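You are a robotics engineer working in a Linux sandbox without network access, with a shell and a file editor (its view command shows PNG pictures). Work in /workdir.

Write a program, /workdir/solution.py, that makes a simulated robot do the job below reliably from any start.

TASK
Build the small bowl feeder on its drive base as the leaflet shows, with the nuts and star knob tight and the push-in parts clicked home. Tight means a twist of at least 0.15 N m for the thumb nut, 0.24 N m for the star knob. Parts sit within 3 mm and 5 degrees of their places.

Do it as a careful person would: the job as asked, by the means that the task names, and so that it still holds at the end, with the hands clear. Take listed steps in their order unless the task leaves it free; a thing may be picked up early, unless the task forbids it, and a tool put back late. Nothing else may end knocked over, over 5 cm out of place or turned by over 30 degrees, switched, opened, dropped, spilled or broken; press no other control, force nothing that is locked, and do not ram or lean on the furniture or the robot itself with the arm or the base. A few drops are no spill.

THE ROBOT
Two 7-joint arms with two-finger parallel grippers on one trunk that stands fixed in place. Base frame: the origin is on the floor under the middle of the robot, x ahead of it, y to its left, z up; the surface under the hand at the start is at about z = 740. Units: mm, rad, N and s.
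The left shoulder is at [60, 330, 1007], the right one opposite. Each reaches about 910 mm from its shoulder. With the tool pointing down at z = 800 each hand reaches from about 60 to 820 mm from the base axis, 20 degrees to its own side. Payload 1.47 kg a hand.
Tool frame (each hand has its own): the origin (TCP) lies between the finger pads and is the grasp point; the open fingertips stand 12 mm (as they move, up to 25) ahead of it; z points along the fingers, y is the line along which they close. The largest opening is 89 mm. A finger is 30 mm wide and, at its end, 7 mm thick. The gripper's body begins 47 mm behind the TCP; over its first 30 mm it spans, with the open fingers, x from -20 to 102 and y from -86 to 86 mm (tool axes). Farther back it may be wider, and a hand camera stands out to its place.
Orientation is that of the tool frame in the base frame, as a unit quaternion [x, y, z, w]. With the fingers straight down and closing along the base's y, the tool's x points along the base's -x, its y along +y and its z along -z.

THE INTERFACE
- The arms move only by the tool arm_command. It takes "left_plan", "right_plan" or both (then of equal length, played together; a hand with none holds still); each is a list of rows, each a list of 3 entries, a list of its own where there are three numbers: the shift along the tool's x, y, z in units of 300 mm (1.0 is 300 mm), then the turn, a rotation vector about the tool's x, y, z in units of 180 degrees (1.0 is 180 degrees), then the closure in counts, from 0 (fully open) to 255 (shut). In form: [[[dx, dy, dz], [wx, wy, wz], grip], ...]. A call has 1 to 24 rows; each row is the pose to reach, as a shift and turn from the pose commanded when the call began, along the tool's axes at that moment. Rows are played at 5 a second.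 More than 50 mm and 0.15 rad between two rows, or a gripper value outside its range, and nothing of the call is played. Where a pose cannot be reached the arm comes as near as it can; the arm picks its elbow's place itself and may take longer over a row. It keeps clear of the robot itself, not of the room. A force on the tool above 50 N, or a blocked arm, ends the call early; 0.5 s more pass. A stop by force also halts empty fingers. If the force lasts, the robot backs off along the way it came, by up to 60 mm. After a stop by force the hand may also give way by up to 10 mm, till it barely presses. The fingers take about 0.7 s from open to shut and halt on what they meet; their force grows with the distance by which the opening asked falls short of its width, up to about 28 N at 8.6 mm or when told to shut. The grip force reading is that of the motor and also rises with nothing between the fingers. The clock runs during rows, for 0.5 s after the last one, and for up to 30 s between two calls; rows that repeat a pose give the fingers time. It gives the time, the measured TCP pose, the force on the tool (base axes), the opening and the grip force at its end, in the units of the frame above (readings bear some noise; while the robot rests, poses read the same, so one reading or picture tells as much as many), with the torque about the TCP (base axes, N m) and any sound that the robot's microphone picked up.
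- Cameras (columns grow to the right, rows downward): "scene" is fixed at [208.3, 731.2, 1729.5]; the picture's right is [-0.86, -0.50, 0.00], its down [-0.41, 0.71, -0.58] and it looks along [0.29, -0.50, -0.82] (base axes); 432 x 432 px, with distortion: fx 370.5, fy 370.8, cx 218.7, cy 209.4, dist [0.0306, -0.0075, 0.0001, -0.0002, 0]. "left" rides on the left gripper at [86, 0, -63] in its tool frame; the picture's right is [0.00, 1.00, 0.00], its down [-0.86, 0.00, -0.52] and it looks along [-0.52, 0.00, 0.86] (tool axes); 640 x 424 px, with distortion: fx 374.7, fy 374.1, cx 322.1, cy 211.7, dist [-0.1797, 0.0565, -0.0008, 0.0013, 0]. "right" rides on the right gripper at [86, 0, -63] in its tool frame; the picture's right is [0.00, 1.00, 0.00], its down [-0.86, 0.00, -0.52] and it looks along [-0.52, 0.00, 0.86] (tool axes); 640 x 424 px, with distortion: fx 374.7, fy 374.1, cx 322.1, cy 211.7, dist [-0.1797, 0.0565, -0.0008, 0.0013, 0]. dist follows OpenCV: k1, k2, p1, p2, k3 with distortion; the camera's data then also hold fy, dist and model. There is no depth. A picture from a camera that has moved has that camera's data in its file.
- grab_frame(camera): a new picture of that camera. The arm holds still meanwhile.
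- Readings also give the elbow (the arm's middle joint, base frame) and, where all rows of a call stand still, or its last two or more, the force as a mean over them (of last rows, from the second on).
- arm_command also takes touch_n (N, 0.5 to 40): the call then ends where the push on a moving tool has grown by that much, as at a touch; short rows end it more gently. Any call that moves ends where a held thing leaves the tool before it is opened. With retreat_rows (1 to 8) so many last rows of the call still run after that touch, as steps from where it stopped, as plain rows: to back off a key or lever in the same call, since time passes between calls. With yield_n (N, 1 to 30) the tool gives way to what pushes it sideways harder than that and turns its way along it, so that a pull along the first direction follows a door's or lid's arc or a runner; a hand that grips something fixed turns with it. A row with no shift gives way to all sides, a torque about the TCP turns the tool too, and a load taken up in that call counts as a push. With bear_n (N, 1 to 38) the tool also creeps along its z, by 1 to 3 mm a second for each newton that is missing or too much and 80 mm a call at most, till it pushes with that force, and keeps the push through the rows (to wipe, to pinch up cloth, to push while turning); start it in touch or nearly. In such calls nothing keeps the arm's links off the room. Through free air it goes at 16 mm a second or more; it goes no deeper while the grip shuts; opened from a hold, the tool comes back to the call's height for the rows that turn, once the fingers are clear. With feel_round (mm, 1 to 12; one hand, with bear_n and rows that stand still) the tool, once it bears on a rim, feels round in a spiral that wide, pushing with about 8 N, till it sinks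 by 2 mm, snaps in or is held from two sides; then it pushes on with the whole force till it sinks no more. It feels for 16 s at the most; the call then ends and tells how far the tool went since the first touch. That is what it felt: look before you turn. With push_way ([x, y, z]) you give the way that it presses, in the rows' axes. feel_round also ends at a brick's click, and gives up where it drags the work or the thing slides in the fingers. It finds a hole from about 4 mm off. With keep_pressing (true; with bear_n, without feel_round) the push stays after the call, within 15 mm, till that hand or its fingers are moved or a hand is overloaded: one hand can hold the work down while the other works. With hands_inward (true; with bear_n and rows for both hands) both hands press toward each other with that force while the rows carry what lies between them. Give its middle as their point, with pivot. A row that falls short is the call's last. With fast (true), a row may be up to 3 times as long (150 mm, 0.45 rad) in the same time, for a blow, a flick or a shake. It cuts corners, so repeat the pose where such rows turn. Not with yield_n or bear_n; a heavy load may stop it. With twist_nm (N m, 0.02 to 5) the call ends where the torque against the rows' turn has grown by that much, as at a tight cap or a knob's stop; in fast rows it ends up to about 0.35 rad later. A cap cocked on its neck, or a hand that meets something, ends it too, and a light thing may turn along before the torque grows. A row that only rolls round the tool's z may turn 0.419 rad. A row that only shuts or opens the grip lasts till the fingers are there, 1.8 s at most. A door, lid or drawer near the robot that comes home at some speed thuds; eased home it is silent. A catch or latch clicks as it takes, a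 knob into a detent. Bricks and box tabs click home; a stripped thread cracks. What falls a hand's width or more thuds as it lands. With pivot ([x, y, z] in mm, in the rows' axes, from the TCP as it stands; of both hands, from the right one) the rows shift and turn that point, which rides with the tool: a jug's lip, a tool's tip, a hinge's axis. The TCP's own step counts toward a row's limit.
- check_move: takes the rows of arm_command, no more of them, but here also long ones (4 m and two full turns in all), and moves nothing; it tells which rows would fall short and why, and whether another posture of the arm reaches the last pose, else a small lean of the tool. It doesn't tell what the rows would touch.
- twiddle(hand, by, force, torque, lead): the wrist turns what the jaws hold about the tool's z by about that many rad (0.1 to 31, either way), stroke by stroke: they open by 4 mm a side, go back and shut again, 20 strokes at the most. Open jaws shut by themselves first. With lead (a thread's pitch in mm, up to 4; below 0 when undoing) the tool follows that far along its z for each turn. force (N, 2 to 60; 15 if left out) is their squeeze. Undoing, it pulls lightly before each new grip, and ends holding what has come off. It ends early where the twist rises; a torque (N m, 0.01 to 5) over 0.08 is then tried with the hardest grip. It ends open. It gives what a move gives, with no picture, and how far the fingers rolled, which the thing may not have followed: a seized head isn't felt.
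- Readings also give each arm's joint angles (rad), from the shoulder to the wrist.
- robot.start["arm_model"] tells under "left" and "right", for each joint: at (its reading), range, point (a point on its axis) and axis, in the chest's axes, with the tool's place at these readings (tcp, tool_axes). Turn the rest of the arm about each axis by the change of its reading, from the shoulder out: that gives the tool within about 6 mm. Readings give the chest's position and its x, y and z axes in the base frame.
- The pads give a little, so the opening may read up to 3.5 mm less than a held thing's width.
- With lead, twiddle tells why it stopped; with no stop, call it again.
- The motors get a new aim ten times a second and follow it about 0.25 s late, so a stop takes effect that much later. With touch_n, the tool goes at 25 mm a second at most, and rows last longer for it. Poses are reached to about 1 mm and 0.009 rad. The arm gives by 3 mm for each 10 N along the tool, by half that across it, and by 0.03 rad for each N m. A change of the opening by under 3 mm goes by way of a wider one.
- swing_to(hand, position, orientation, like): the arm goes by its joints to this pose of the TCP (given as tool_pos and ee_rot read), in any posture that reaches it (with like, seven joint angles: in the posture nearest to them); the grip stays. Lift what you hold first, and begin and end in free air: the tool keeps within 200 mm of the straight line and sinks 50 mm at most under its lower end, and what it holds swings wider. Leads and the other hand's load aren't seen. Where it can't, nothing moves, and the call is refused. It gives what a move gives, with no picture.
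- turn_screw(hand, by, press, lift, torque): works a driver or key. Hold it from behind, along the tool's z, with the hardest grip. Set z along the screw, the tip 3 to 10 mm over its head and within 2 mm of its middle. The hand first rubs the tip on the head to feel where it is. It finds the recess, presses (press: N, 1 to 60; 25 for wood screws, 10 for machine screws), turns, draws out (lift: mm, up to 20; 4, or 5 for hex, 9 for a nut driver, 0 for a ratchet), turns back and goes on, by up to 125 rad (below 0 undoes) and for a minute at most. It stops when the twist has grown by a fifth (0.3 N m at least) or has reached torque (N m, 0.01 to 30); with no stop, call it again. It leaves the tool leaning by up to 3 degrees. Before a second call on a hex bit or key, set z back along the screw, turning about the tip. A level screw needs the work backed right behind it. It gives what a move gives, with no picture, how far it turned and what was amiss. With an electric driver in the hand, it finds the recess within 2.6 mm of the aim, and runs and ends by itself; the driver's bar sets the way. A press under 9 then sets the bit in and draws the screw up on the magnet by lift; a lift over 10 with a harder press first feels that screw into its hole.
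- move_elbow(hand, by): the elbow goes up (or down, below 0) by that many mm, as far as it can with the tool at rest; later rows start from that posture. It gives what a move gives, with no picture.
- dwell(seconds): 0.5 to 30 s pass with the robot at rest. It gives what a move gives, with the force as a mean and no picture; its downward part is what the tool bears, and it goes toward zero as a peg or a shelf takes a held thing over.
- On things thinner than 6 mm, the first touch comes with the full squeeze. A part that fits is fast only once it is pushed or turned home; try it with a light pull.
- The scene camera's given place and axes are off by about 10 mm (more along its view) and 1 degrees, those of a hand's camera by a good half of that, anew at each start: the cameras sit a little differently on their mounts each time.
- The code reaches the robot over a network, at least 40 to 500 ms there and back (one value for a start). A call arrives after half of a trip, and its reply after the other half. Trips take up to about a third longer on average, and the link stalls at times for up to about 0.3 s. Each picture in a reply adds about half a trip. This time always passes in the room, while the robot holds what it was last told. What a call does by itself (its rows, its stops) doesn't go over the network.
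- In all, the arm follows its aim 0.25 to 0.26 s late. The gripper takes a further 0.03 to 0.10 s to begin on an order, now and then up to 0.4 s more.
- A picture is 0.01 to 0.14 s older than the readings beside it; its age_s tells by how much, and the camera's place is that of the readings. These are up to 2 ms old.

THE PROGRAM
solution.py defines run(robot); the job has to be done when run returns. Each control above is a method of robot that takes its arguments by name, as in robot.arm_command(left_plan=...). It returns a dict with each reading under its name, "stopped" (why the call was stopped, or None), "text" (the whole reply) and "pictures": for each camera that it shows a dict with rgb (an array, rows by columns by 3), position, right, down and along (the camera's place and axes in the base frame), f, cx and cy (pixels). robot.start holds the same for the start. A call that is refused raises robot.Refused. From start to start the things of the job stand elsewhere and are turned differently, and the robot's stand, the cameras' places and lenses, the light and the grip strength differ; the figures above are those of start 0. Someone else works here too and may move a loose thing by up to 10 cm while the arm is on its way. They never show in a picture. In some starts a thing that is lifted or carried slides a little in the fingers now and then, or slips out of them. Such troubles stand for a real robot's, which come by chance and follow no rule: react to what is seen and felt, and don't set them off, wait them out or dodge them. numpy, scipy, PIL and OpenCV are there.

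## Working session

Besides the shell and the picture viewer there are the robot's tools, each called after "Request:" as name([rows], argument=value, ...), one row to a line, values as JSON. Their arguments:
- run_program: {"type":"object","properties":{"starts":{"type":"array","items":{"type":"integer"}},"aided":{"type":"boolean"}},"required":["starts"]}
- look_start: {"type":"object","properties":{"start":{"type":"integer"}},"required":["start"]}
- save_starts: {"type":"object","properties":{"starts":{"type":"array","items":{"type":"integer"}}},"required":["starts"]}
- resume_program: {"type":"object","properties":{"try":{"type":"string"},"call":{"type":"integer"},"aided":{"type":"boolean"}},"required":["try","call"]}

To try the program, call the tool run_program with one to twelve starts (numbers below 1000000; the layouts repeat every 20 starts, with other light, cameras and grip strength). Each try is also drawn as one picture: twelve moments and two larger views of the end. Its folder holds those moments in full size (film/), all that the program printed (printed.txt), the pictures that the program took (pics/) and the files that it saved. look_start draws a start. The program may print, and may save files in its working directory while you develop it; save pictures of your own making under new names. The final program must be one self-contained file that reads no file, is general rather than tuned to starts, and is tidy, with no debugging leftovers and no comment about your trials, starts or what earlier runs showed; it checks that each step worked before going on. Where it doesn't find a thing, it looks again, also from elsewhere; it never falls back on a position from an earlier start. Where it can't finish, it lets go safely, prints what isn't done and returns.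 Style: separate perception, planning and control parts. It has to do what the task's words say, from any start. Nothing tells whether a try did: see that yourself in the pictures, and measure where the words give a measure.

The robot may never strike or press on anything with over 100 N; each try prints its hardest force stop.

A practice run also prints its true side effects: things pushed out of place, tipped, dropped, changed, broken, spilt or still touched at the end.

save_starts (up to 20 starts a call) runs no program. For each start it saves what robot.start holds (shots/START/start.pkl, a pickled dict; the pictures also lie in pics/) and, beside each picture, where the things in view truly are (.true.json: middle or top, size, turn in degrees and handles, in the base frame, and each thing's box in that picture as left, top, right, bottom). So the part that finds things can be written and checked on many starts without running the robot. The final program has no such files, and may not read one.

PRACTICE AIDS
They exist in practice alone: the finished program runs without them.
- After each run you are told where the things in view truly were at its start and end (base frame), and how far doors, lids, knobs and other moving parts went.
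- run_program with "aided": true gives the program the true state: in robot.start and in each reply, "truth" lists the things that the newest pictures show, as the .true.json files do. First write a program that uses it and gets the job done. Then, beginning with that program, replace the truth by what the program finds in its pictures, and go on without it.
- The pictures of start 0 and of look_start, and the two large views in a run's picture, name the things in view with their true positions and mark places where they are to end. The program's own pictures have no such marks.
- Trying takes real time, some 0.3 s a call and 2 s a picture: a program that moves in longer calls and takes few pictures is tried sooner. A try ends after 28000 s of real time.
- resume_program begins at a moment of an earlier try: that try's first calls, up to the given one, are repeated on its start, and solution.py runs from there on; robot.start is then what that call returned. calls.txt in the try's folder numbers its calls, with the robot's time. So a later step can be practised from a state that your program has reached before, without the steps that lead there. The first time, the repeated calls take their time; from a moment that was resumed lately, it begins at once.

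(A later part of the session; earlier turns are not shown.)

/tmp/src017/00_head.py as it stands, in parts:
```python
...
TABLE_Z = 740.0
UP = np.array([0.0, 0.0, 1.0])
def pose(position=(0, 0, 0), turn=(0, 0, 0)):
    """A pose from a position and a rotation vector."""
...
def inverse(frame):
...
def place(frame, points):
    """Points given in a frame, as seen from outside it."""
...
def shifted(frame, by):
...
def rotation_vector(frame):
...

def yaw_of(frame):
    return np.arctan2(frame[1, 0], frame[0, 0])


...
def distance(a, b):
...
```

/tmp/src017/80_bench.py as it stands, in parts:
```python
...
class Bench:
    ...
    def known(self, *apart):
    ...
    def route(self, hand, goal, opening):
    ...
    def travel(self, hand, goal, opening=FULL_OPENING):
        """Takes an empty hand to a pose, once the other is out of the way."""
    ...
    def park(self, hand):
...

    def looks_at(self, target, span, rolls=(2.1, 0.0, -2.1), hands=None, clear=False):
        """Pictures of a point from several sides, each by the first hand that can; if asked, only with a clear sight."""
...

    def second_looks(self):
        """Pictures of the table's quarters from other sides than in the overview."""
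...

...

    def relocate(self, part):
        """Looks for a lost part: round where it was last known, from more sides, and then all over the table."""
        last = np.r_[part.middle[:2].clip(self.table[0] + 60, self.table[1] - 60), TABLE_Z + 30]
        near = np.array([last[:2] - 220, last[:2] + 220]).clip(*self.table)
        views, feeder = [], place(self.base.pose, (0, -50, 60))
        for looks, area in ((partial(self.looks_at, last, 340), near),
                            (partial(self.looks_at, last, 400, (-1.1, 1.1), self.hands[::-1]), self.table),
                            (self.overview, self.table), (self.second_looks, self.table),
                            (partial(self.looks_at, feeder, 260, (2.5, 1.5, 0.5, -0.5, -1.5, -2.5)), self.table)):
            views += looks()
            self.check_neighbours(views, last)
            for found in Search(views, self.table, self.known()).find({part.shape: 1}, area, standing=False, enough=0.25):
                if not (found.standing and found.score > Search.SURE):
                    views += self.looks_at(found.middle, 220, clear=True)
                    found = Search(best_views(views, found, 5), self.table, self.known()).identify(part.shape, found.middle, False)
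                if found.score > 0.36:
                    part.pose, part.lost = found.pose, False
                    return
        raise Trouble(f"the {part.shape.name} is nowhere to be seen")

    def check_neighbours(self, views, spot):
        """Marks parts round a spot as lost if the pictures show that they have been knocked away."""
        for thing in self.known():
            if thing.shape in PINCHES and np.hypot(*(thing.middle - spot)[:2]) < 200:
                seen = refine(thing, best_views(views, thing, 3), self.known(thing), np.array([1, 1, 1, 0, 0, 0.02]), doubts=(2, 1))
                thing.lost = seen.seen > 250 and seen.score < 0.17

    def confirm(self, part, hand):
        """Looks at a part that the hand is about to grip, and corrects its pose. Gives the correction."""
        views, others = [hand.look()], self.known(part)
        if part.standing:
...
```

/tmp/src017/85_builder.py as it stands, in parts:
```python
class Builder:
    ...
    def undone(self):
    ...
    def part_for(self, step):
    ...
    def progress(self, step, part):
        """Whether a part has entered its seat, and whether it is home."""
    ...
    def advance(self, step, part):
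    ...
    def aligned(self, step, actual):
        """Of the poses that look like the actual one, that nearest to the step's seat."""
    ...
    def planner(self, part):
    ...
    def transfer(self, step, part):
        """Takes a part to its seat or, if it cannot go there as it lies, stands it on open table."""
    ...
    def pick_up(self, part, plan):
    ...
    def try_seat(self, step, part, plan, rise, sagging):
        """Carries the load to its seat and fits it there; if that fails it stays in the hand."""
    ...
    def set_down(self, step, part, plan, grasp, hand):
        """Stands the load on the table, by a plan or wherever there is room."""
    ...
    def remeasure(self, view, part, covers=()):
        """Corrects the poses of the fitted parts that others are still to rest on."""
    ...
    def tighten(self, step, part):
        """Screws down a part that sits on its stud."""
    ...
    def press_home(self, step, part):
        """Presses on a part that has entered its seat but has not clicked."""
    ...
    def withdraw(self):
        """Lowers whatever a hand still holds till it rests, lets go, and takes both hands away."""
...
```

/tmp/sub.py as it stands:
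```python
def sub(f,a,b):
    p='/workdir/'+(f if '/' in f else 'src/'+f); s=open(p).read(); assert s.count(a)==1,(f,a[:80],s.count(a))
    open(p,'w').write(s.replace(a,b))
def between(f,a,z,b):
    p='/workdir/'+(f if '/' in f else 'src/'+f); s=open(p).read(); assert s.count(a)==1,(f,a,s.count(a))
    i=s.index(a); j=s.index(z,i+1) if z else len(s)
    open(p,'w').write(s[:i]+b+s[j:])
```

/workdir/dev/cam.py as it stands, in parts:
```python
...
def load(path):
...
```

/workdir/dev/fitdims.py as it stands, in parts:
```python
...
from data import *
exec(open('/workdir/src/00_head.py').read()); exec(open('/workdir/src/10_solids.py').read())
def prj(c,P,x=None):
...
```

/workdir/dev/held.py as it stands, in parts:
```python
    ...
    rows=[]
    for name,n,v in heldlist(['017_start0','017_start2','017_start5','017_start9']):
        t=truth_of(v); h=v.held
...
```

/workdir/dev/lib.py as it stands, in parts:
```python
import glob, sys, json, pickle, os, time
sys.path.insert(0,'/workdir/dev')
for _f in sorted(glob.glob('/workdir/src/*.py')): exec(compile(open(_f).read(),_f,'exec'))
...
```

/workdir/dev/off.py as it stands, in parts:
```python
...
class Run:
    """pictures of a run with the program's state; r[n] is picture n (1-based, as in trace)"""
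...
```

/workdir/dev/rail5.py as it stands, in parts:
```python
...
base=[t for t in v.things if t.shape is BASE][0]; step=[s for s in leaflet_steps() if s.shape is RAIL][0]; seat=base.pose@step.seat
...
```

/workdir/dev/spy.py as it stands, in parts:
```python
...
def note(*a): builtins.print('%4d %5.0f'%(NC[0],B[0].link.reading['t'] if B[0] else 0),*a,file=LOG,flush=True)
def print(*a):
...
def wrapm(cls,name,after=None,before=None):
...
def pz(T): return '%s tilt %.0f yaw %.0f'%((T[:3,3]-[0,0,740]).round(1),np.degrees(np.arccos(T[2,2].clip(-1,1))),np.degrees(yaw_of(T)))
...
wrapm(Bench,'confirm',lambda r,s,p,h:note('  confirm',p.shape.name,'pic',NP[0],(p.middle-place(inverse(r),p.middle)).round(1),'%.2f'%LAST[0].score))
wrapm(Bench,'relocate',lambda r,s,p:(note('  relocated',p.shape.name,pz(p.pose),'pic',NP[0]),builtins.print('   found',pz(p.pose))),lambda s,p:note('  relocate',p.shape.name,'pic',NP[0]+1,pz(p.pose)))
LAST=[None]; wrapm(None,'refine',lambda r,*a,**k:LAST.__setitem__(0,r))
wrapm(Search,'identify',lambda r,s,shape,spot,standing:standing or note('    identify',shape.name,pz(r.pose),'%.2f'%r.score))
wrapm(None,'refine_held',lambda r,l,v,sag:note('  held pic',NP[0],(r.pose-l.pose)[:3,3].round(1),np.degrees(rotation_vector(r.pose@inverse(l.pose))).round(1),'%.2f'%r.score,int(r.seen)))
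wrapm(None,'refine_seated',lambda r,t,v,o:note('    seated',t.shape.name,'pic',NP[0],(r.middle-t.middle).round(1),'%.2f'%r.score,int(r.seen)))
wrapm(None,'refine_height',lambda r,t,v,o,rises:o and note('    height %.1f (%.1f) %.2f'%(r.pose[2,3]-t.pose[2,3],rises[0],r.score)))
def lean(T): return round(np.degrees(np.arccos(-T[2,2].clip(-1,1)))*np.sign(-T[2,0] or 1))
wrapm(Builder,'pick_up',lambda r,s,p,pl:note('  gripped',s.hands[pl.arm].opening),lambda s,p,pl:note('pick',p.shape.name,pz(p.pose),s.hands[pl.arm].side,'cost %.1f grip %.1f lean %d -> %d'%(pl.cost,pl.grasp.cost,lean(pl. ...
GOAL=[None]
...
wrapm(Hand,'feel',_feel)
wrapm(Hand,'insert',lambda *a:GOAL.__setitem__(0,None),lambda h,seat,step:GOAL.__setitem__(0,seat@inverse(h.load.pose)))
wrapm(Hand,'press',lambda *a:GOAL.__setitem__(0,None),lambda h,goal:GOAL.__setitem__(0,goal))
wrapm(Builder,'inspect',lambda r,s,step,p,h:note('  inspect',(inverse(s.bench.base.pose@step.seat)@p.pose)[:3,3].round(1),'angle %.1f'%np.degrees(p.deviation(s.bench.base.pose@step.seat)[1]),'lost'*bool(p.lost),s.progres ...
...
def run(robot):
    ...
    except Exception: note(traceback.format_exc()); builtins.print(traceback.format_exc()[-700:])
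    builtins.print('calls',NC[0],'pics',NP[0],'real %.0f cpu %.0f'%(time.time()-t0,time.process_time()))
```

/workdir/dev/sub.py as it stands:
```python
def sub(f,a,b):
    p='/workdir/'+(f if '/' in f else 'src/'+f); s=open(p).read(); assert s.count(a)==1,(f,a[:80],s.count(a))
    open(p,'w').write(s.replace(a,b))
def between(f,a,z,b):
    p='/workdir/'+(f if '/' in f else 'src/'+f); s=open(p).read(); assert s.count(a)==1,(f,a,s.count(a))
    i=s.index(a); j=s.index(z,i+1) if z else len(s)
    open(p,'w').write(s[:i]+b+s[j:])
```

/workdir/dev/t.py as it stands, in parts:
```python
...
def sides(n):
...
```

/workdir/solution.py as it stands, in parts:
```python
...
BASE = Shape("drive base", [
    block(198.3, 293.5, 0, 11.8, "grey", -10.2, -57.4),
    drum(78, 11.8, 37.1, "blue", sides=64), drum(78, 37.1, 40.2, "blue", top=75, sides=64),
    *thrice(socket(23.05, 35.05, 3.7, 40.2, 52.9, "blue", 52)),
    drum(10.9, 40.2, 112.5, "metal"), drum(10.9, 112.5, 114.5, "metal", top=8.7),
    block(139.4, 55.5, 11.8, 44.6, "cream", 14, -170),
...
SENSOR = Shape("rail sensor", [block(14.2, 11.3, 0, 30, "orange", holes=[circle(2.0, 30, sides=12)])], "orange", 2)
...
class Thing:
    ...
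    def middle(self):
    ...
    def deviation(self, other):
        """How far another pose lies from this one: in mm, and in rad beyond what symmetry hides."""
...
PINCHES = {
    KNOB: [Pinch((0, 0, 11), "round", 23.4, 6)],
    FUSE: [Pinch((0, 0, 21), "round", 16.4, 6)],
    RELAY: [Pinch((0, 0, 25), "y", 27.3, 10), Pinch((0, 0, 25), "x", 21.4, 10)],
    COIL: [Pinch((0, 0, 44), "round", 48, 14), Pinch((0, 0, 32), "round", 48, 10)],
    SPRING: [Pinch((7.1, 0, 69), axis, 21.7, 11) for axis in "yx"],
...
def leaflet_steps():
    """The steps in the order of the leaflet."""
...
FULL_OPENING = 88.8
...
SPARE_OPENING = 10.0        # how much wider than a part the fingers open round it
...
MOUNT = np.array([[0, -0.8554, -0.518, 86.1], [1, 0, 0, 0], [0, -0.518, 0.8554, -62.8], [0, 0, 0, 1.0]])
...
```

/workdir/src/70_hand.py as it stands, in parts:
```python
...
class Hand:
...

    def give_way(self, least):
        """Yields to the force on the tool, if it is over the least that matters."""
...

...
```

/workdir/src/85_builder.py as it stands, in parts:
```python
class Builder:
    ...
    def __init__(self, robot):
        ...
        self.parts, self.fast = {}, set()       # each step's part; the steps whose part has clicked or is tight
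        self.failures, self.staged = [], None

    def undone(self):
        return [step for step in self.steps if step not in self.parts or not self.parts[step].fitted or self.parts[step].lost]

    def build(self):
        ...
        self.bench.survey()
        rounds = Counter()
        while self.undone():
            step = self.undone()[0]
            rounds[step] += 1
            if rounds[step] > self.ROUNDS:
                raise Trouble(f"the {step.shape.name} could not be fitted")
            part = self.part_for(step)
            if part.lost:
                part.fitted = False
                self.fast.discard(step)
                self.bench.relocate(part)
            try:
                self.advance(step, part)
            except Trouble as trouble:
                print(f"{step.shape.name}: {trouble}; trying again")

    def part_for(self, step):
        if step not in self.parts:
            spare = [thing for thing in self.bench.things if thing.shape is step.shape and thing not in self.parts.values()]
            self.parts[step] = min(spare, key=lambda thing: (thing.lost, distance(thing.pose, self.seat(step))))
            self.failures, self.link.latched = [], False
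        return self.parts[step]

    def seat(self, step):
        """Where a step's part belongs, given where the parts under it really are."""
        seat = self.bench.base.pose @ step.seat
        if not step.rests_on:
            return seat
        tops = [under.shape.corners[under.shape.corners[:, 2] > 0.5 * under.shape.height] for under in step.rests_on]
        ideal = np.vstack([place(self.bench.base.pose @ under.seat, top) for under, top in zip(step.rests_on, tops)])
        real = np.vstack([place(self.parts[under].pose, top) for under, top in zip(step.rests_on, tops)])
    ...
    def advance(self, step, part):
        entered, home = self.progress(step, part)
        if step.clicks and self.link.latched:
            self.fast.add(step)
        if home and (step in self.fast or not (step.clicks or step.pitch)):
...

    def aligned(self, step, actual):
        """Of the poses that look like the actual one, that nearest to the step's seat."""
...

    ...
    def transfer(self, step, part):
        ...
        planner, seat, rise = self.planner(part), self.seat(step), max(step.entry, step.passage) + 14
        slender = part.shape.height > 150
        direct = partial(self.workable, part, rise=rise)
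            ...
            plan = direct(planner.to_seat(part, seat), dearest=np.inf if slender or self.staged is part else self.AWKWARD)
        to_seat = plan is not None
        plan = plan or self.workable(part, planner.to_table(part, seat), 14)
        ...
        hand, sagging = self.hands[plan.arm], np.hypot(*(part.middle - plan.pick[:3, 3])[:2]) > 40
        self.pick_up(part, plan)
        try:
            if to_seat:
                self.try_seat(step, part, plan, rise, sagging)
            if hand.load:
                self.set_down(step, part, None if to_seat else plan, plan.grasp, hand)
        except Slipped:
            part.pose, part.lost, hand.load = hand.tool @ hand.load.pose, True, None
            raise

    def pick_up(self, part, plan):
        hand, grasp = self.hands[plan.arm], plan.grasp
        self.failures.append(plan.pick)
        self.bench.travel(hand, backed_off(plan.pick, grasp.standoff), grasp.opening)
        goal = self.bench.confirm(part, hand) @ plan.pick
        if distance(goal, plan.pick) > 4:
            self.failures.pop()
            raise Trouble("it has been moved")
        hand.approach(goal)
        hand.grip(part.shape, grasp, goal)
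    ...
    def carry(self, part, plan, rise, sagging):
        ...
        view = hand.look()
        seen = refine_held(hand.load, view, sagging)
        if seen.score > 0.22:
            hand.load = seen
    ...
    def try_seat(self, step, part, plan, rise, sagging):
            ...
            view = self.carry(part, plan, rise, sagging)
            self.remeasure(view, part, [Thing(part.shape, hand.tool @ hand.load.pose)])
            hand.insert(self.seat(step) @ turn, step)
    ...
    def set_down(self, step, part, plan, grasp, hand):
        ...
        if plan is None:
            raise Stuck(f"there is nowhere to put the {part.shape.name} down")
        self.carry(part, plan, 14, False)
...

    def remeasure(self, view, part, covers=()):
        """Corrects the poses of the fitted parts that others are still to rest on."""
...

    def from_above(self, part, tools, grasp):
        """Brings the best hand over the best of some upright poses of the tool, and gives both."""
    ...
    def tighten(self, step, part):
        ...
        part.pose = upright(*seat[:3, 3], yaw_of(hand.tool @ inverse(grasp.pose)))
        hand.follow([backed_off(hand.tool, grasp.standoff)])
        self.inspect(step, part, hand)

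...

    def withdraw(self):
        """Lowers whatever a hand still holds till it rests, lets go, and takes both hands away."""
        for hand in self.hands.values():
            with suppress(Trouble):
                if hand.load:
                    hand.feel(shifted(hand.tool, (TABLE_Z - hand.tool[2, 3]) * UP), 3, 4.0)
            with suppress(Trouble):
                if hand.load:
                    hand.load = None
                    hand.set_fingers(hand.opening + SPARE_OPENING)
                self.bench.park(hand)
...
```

```bash
cd /workdir && python - <<'E'
exec(open('/workdir/dev/sub.py').read())
sub('00_head.py','''def yaw_of(frame):''','''def halfway(a, b):
    between = inverse(a) @ b
    return a @ pose(between[:3, 3] / 2, rotation_vector(between) / 2)


def yaw_of(frame):''')
H='70_hand.py'
sub(H,'''    def give_way(self''','''    def abandon(self):
        """Lowers the load till it rests on whatever is under it, lets go and rises. Gives where it was left."""
        load, self.load, start = self.load, None, self.tool
        self.feel(shifted(start, (TABLE_Z - start[2, 3]) * UP), 3, 4.0)
        left = self.tool @ load.pose
        self.set_fingers(self.opening + SPARE_OPENING)
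        self.feel(shifted(start, 30 * UP), 10, 5.0)
        return left

    def give_way(self''')
B='80_bench.py'
between(B,'    def looks_at','    def second_looks','''    def looks_at(self, target, span, rolls=(2.1, 0.0, -2.1), hands=None, subject=None):
        """Pictures of a point from several sides, each by the first hand that can; of a subject, only where it shows."""
        views, obstacles = [], Obstacles(self.known())
        hands = hands or sorted(self.hands, key=lambda hand: np.linalg.norm(hand.arm.shoulder - target))

        def shows(tool):
            corners, eye = place(subject.pose, subject.shape.corners), (tool @ MOUNT)[:3, 3]
            return np.any([hidden(corners, eye, thing) for thing in self.known(subject)], 0).mean() < 0.6
        for roll in rolls:
            choices = ((hand, tool) for hand in hands for turned in (0, 0.45, -0.45)
                       for tool in viewpoints(hand.arm, obstacles, target, span, roll * hand.arm.side + turned)
                       if (subject is None or shows(tool)) and self.route(hand, tool, FULL_OPENING) is not None)
            for hand, tool in itertools.islice(choices, 1):
                self.travel(hand, tool)
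                views.append(hand.look())
        return views

''')
between(B,'    def relocate','    def confirm','''    def relocate(self, part):
        """Looks for a lost part: round where it was last known, from more sides, and then all over the table."""
        last = np.r_[part.middle[:2].clip(self.table[0] + 60, self.table[1] - 60), TABLE_Z + 30]
        near = np.array([last[:2] - 220, last[:2] + 220]).clip(*self.table)
        views, part.fitted = [], False
        for looks, area in ((partial(self.looks_at, last, 340), near),
                            (partial(self.looks_at, last, 400, (-1.1, 1.1), self.hands[::-1]), self.table),
                            (self.overview, self.table), (self.second_looks, self.table),
                            (partial(self.round_feeder, 260, (2.5, 1.5, 0.5, -0.5, -1.5, -2.5)), self.table)):
            views += looks()
            self.check_parts(views, last)
            for found in Search(views, self.table, self.known()).find({part.shape: 1}, area, standing=False, enough=0.25):
                if not (found.standing and found.score > Search.SURE):
                    views += self.looks_at(found.middle, 220, subject=found)
                    found = Search(best_views(views, found, 5), self.table, self.known()).identify(part.shape, found.middle, False)
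                if found.score > 0.36:
                    part.pose, part.lost = found.pose, False
                    return

    def round_feeder(self, span, rolls):
        return self.looks_at(place(self.base.pose, (-10, -60, 80)), span, rolls)

    def check_parts(self, views, spot):
        """Marks parts round a spot as lost if the pictures show that they have been knocked away."""
        for thing in self.known():
            if thing.shape in PINCHES and np.hypot(*(thing.middle - spot)[:2]) < 220:
                seen = refine(thing, best_views(views, thing, 3), self.known(thing), np.array([1, 1, 1, 0, 0, 0.02]), doubts=(2, 1))
                thing.lost = seen.seen > 250 and seen.score < 0.17

''')
U='85_builder.py'
between(U,'        self.failures, self.staged = [], None','    def undone','''        self.failures, self.missing = [], set()
        self.staged = self.pressed = None       # the part last set down on the way; that last pressed on

''')
between(U,'        rounds = Counter()','    def part_for','''        rounds = Counter()
        while self.undone() or self.found_wanting():
            step = self.undone()[0]
            rounds[step] += 1
            if rounds[step] > self.ROUNDS:
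                raise Stuck(f"the {step.shape.name} could not be fitted")
            try:
                self.find_lost(self.part_for(step))
                if step is self.undone()[0]:
                    self.advance(step, self.parts[step])
            except Trouble as trouble:
                print(f"{step.shape.name}: {trouble}; trying again")

    def found_wanting(self):
        """Looks the finished feeder over, and tells whether a part has come out of its place."""
        views = self.bench.round_feeder(330, (2.1, 0.0, -2.1))
        self.bench.check_parts(views, self.bench.base.middle)
        return bool(self.undone())

    def find_lost(self, needed):
        """Looks for all lost parts, since the hands have to keep clear of them; only the one needed has to turn up."""
        for part in sorted(self.bench.things, key=lambda thing: thing is not needed):
            if part.lost and (part is needed or part not in self.missing):
                self.bench.relocate(part)
                if part.lost:
                    self.missing.add(part)
            if needed.lost:
                raise Stuck(f"the {needed.shape.name} is nowhere to be seen")

''')
between(U,'        if step.clicks and self.link.latched:\n            self.fast','    def aligned','''        if not entered:
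            self.fast.discard(step)
        elif step.clicks and self.link.latched:
            self.fast.add(step)
        if home and (step in self.fast or not (step.clicks or step.pitch)):
            part.fitted, part.pose = True, self.aligned(step, part.pose)
            print(f"{step.shape.name}: fitted")
        elif entered and step.pitch:
            self.tighten(step, part)
        elif entered and step.clicks and self.pressed is not part:
            self.press_home(step, part)
        else:
            self.transfer(step, part)

''')
between(U,'        slender = part.shape.height','        to_seat = plan is not None','''        at_seat = distance(part.pose, seat) < step.entry and part.pose[2, 2] > 0.9
        direct = partial(self.workable, part, rise=rise)
        plan = None
        if at_seat or part.shape.height > 150 or part.standing and self.staged is part:
            plan = direct(planner.to_seat(part, seat))
        elif part.standing:
            plan = direct(planner.to_seat(part, seat), dearest=self.AWKWARD)
''')
between(U,'        self.pick_up(part, plan)\n','    def pick_up','''        self.pick_up(part, plan)
        self.fast.discard(step)
        self.pressed, self.link.latched = None, self.link.latched and at_seat
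        try:
            if to_seat:
                self.try_seat(step, part, plan, rise, sagging)
            if hand.load:
                self.set_down(step, part, None if to_seat else plan, plan.grasp, hand)
        except Slipped:
            part.pose, part.lost, hand.load = hand.tool @ hand.load.pose, True, None
            raise
        except Trouble:
            if hand.load:
                part.pose = hand.abandon()
            part.lost = True
            raise

''')
sub(U,'''        self.failures.pop()
        self.link.latched = False
''','''        self.failures.pop()
''')
sub(U,'''        seen = refine_held(hand.load, view, sagging)
        if seen.score > 0.22:''','''        seen = refine_held(hand.load, view, Sketch(view, self.bench.table, self.bench.known(part)), sagging)
        if seen.score > 0.22:''')
sub(U,'self.remeasure(view, part, [Thing','self.remeasure([view], part, [Thing')
sub(U,'raise Stuck(f"there is nowhere to put the {part.shape.name} down")','raise Trouble("there is no way to the table")')
between(U,'    def remeasure','    def from_above','''    def remeasure(self, views, part, covers=()):
        """Corrects the poses of the fitted parts that others are still to rest on."""
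        for under in {under for step in self.undone() for under in step.rests_on} - set(self.undone()):
            thing = self.parts[under]
            seen = refine_seated(thing, views, self.bench.known(thing, *[part] * len(covers)) + list(covers))
            if seen.score > 0.33 and seen.seen > 200 and distance(seen.pose, thing.pose) < 2.5:
                thing.pose = halfway(thing.pose, seen.pose)

    def inspect(self, step, part, hand):
        """Looks how a part sits that has been let go of in its seat; if it may have caught askew, from more sides."""
        views, seat, others = [hand.look()], self.seat(step), self.bench.known(part)
        spins = (0, 0.35, -0.35) if step.pitch and part.shape.fold else (0,)
        seen = refine_placed(part, views, others, seat, spins)
        entered, home = self.progress(step, seen)
        if step.clicks or seen.score < 0.3 or not (entered if step.pitch else home):
            views += self.bench.looks_at(part.middle, 170 + part.shape.extent, (1.2, -1.2), [hand], part)
            seen = refine_placed(part, views, others, seat, spins)
            askew = refine_askew(seen, views, others)
            seen = askew if askew.score > seen.score + 0.08 else seen
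        part.pose, part.lost = seen.pose, seen.score < 0.27
        self.remeasure(views, part)

''')
sub(U,'''        hand.follow([backed_off(hand.tool, grasp.standoff)])
        hand.set_fingers(60)''','''        self.pressed = part
        self.fast.add(step)
        hand.follow([backed_off(hand.tool, grasp.standoff)])
        hand.set_fingers(60)''')
between(U,'    def withdraw','def run','''    def withdraw(self):
        """Takes both hands away, having let go of anything that they still hold."""
        for hand in self.hands.values():
            with suppress(Trouble):
                if hand.load:
                    hand.abandon()
                self.bench.park(hand)


''')
D='dev/spy.py'
between(D,"wrapm(None,'refine_held'","def lean",'''wrapm(None,'refine_held',lambda r,l,v,sk,sag:note('  held pic',NP[0],(r.middle-l.middle).round(1),np.degrees(rotation_vector(r.pose@inverse(l.pose))).round(1),'%.2f'%r.score,int(r.seen)))
wrapm(None,'refine_seated',lambda r,t,v,o:note('    seated',t.shape.name,'pic',NP[0],(r.middle-t.middle).round(1),'%.2f'%r.score,int(r.seen)))
wrapm(None,'refine_placed',lambda r,t,v,o,seat,sp:note('    placed pic',NP[0],len(v),(r.pose-seat)[:3,3].round(1),'(%.1f) %.2f'%(t.pose[2,3]-seat[2,3],r.score)))
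wrapm(None,'refine_askew',lambda r,t,v,o:note('    askew',(r.middle-t.middle).round(1),'%.1f deg %.2f'%(np.degrees(r.deviation(t.pose)[1]),r.score)))
def _check(r,s,views,spot):
    out=[]
    for t in s.things:
        if t.shape in PINCHES and np.hypot(*(t.middle-spot)[:2])<220:
            q=_refine(t,best_views(views,t,3),s.known(t),np.array([1,1,1,0,0,.02]),doubts=(2,1)); out.append('%s %.2f/%d%s'%(t.shape.name.split()[-1],q.score,q.seen,'!'*bool(t.lost)))
    note('  check',' '.join(out))
_refine=refine; wrapm(Bench,'check_parts',_check)
SET=[]; wrapm(Hand,'settle',lambda r,h,g:SET.append((distance(h.tool,g),np.linalg.norm(rotation_vector(inverse(h.tool)@g)),NC[0]-SET0[0])),lambda *a:SET0.__setitem__(0,NC[0])); SET0=[0]
''')
sub(D,"lambda r,s,p:(note('  relocated',p.shape.name,pz(p.pose),'pic',NP[0]),builtins.print('   found',pz(p.pose)))","lambda r,s,p:(note('  relocated',p.shape.name,pz(p.pose),'pic',NP[0],'LOST'*bool(p.lost)),builtins.print('   found',pz(p.pose),'LOST'*bool(p.lost)))")
sub(D,"wrapm(Hand,'insert',lambda *a:GOAL.__setitem__(0,None),lambda h,seat,step:GOAL.__setitem__(0,seat@inverse(h.load.pose)))","wrapm(Hand,'insert',lambda *a:GOAL.__setitem__(0,None),lambda h,seat,step:GOAL.__setitem__(0,seat@inverse(h.load.pose)))\nwrapm(Builder,'try_seat',lambda *a:GOAL.__setitem__(0,None))")
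sub(D,"    builtins.print('calls'","    note('settle',np.percentile(SET,[25,50,75,95],axis=0).T.round(4).tolist() if SET else '')\n    builtins.print('calls'")
E
python dev/build.py dev/spy.py; python -m pyflakes solution.py 2>&1 | head; cd dev; OMP_NUM_THREADS=1 python rail5.py | tail -20; cat > /tmp/t1.py <<'E'
import sys; sys.path.insert(0,'/workdir/dev')
from off import *
r=Run('017_start0')
for pics in ([124,125,126],[127,128,129],[117,128],[117,127,129],[132]):
    V=[r[n] for n in pics]; v=r[132]; base=[t for t in v.things if t.shape is BASE][0]
    part=[t for t in v.things if t.shape is SENSOR][0]; others=[t for t in v.things if t is not part]
    seat=base.pose@[s for s in leaflet_steps() if s.shape is SENSOR][0].seat
    p=replace(part,pose=seat); t0=time.time()
    a=refine_placed(p,V,others,seat,(0,)); b=refine_askew(a,V,others)
    print(pics,(a.pose-seat)[:3,3],'%.2f'%a.score,(b.pose-seat)[:3,3],np.degrees(b.deviation(seat)[1]).round(1),'%.2f'%b.score,time.time()-t0)
E
OMP_NUM_THREADS=1 python /tmp/t1.py
```

```text
2105 lines
python3.13: No module named pyflakes
[ 782.29 -137.65  740.  ] [  60.13 -329.98 1007.  ]
[('rack', array([ 565., -260.])), ('speed knob', array([448., -64.])), ('fuse', array([494., -65.])), ('relay', array([538., -65.])), ('square post', array([ 565., -320.]))]
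seat 0 5.3 [ 0.02  0.26 -0.97] True False
seat 1 5.3 [ 0.02  0.26 -0.97] True True
seat 2 6.5 [ 0.02  0.26 -0.97] True False
seat 3 6.6 [ 0.02  0.26 -0.97] True True
seat 4 6.4 [ 0.02  0.26 -0.97] True False
seat 5 7.6 [ 0.02  0.26 -0.97] True False
seat 6 8.7 [ 0.04  0.5  -0.87] True True
seat 7 8.9 [ 0.04  0.5  -0.87] True True
13.565654754638672
table 0 8.4 [ 0.02  0.26 -0.97] True True
table 1 8.4 [ 0.02  0.26 -0.97] True True
table 2 8.4 [ 0.02  0.26 -0.97] True True
table 3 8.4 [ 0.02  0.26 -0.97] True True
table 4 8.4 [ 0.02  0.26 -0.97] True True
table 5 8.4 [ 0.02  0.26 -0.97] True True
table 6 8.4 [ 0.02  0.26 -0.97] True True
table 7 8.4 [ 0.02  0.26 -0.97] True True
30.231025218963623
[124, 125, 126] [2.34 0.12 2.39] 0.39 [0.43 0.51 1.48] 8.0 0.74 1.5959088802337646
[127, 128, 129] [4.18 0.38 2.87] 0.45 [-0.32  0.72  1.29] 9.3 0.72 1.5052385330200195
[117, 128] [ 0.03 -0.55  3.24] 0.44 [ 1.19 -0.29 -0.23] 5.5 0.60 0.9567210674285889
[117, 127, 129] [ 0.05 -0.58  3.19] 0.43 [-1.45 -0.41  0.58] 11.6 0.48 1.319216251373291
[132] [ 1.46  1.05 -0.  ] 0.68 [-0.45 -1.06  1.75] 5.9 0.70 0.5104794502258301
```

```bash
cd /workdir && sed -n 1,135p src/85_builder.py
```

```text
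class Builder:
    """Works through the leaflet. Each round looks at where the step's part is and does what comes next for it."""
    ROUNDS = 14             # for any one step
    AWKWARD = 7.0           # the cost above which a part is rather set down on the way

    def __init__(self, robot):
        self.link = Link(robot)
        self.hands = {hand.arm: hand for hand in (Hand(self.link, side) for side in ("left", "right"))}
        self.bench, self.steps = Bench(list(self.hands.values())), leaflet_steps()
        self.parts, self.fast = {}, set()       # each step's part; the steps whose part has clicked or is tight
        self.failures, self.missing = [], set()
        self.staged = self.pressed = None       # the part last set down on the way; that last pressed on

    def undone(self):
        return [step for step in self.steps if step not in self.parts or not self.parts[step].fitted or self.parts[step].lost]

    def build(self):
        for hand in self.hands.values():
            hand.swing(hand.arm.waiting)
        self.bench.survey()
        rounds = Counter()
        while self.undone() or self.found_wanting():
            step = self.undone()[0]
            rounds[step] += 1
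            if rounds[step] > self.ROUNDS:
                raise Stuck(f"the {step.shape.name} could not be fitted")
            try:
                self.find_lost(self.part_for(step))
                if step is self.undone()[0]:
                    self.advance(step, self.parts[step])
            except Trouble as trouble:
                print(f"{step.shape.name}: {trouble}; trying again")

    def found_wanting(self):
        """Looks the finished feeder over, and tells whether a part has come out of its place."""
        views = self.bench.round_feeder(330, (2.1, 0.0, -2.1))
        self.bench.check_parts(views, self.bench.base.middle)
        return bool(self.undone())

    def find_lost(self, needed):
        """Looks for all lost parts, since the hands have to keep clear of them; only the one needed has to turn up."""
        for part in sorted(self.bench.things, key=lambda thing: thing is not needed):
            if part.lost and (part is needed or part not in self.missing):
                self.bench.relocate(part)
                if part.lost:
                    self.missing.add(part)
            if needed.lost:
                raise Stuck(f"the {needed.shape.name} is nowhere to be seen")

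    def part_for(self, step):
        if step not in self.parts:
            spare = [thing for thing in self.bench.things if thing.shape is step.shape and thing not in self.parts.values()]
            self.parts[step] = min(spare, key=lambda thing: (thing.lost, distance(thing.pose, self.seat(step))))
            self.failures, self.link.latched = [], False
        return self.parts[step]

    def seat(self, step):
        """Where a step's part belongs, given where the parts under it really are."""
        seat = self.bench.base.pose @ step.seat
        if not step.rests_on:
            return seat
        tops = [under.shape.corners[under.shape.corners[:, 2] > 0.5 * under.shape.height] for under in step.rests_on]
        ideal = np.vstack([place(self.bench.base.pose @ under.seat, top) for under, top in zip(step.rests_on, tops)])
        real = np.vstack([place(self.parts[under].pose, top) for under, top in zip(step.rests_on, tops)])
        turn = Rotation.align_vectors(real - real.mean(0), ideal - ideal.mean(0))[0]
        position = real.mean(0) + turn.apply(seat[:3, 3] - ideal.mean(0))
        return upright(*position[:2], seat[2, 3], yaw_of(turn.as_matrix() @ seat[:3, :3]))

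    def progress(self, step, part):
        """Whether a part has entered its seat, and whether it is home."""
        seat = self.seat(step)
        *aside, height = part.pose[:3, 3] - seat[:3, 3]
        angle = np.arccos(part.pose[2, 2].clip(-1, 1)) if step.pitch else part.deviation(seat)[1]
        entered = np.hypot(*aside) < 3.5 and -3 < height < step.entry - 1.5 and angle < 0.2
        return entered, entered and np.hypot(*aside) < 2.2 and abs(height) < 2 and angle < 0.07

    def advance(self, step, part):
        entered, home = self.progress(step, part)
        if not entered:
            self.fast.discard(step)
        elif step.clicks and self.link.latched:
            self.fast.add(step)
        if home and (step in self.fast or not (step.clicks or step.pitch)):
            part.fitted, part.pose = True, self.aligned(step, part.pose)
            print(f"{step.shape.name}: fitted")
        elif entered and step.pitch:
            self.tighten(step, part)
        elif entered and step.clicks and self.pressed is not part:
            self.press_home(step, part)
        else:
            self.transfer(step, part)

    def aligned(self, step, actual):
        """Of the poses that look like the actual one, that nearest to the step's seat."""
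        turn = yaw_of(self.seat(step)) - yaw_of(actual)
        return actual @ upright(yaw=turn - (wrap(turn, 2 * PI / step.shape.fold) if step.shape.fold else 0))

    def planner(self, part):
        return Planner(list(self.hands), self.bench.table, self.bench.known(part), self.failures)

    def carry_route(self, part, plan, start, rise):
        load = self.hands[plan.arm].load or Thing(part.shape, inverse(plan.grasp.pose))
        return plan_route(plan.arm, Obstacles(self.bench.known(part)), self.bench.table, start, shifted(plan.goal, rise * UP),
                          round(plan.grasp.pinch.width), load)

    def workable(self, part, plans, rise, dearest=np.inf):
        """The first of the plans for which there are ways to the part and from there to its goal."""
        for plan in itertools.islice(itertools.takewhile(lambda plan: plan.cost < dearest, plans), 25):
            hand, hover = self.hands[plan.arm], backed_off(plan.pick, plan.grasp.standoff)
            if (self.carry_route(part, plan, plan.pick, rise) is not None
                    and (hand.load or self.bench.route(hand, hover, plan.grasp.opening) is not None)):
                return plan
        return None

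    def transfer(self, step, part):
        """Takes a part to its seat or, if it cannot go there as it lies, stands it on open table."""
        planner, seat, rise = self.planner(part), self.seat(step), max(step.entry, step.passage) + 14
        at_seat = distance(part.pose, seat) < step.entry and part.pose[2, 2] > 0.9
        direct = partial(self.workable, part, rise=rise)
        plan = None
        if at_seat or part.shape.height > 150 or part.standing and self.staged is part:
            plan = direct(planner.to_seat(part, seat))
        elif part.standing:
            plan = direct(planner.to_seat(part, seat), dearest=self.AWKWARD)
        to_seat = plan is not None
        plan = plan or self.workable(part, planner.to_table(part, seat), 14)
        if plan is None:
            plan, to_seat = direct(planner.to_seat(part, seat)), True
        if plan is None:
            part.lost = True
            raise Trouble("there is no way to grip it")
        hand, sagging = self.hands[plan.arm], np.hypot(*(part.middle - plan.pick[:3, 3])[:2]) > 40
        self.pick_up(part, plan)
        self.fast.discard(step)
        self.pressed, self.link.latched = None, self.link.latched and at_seat
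```

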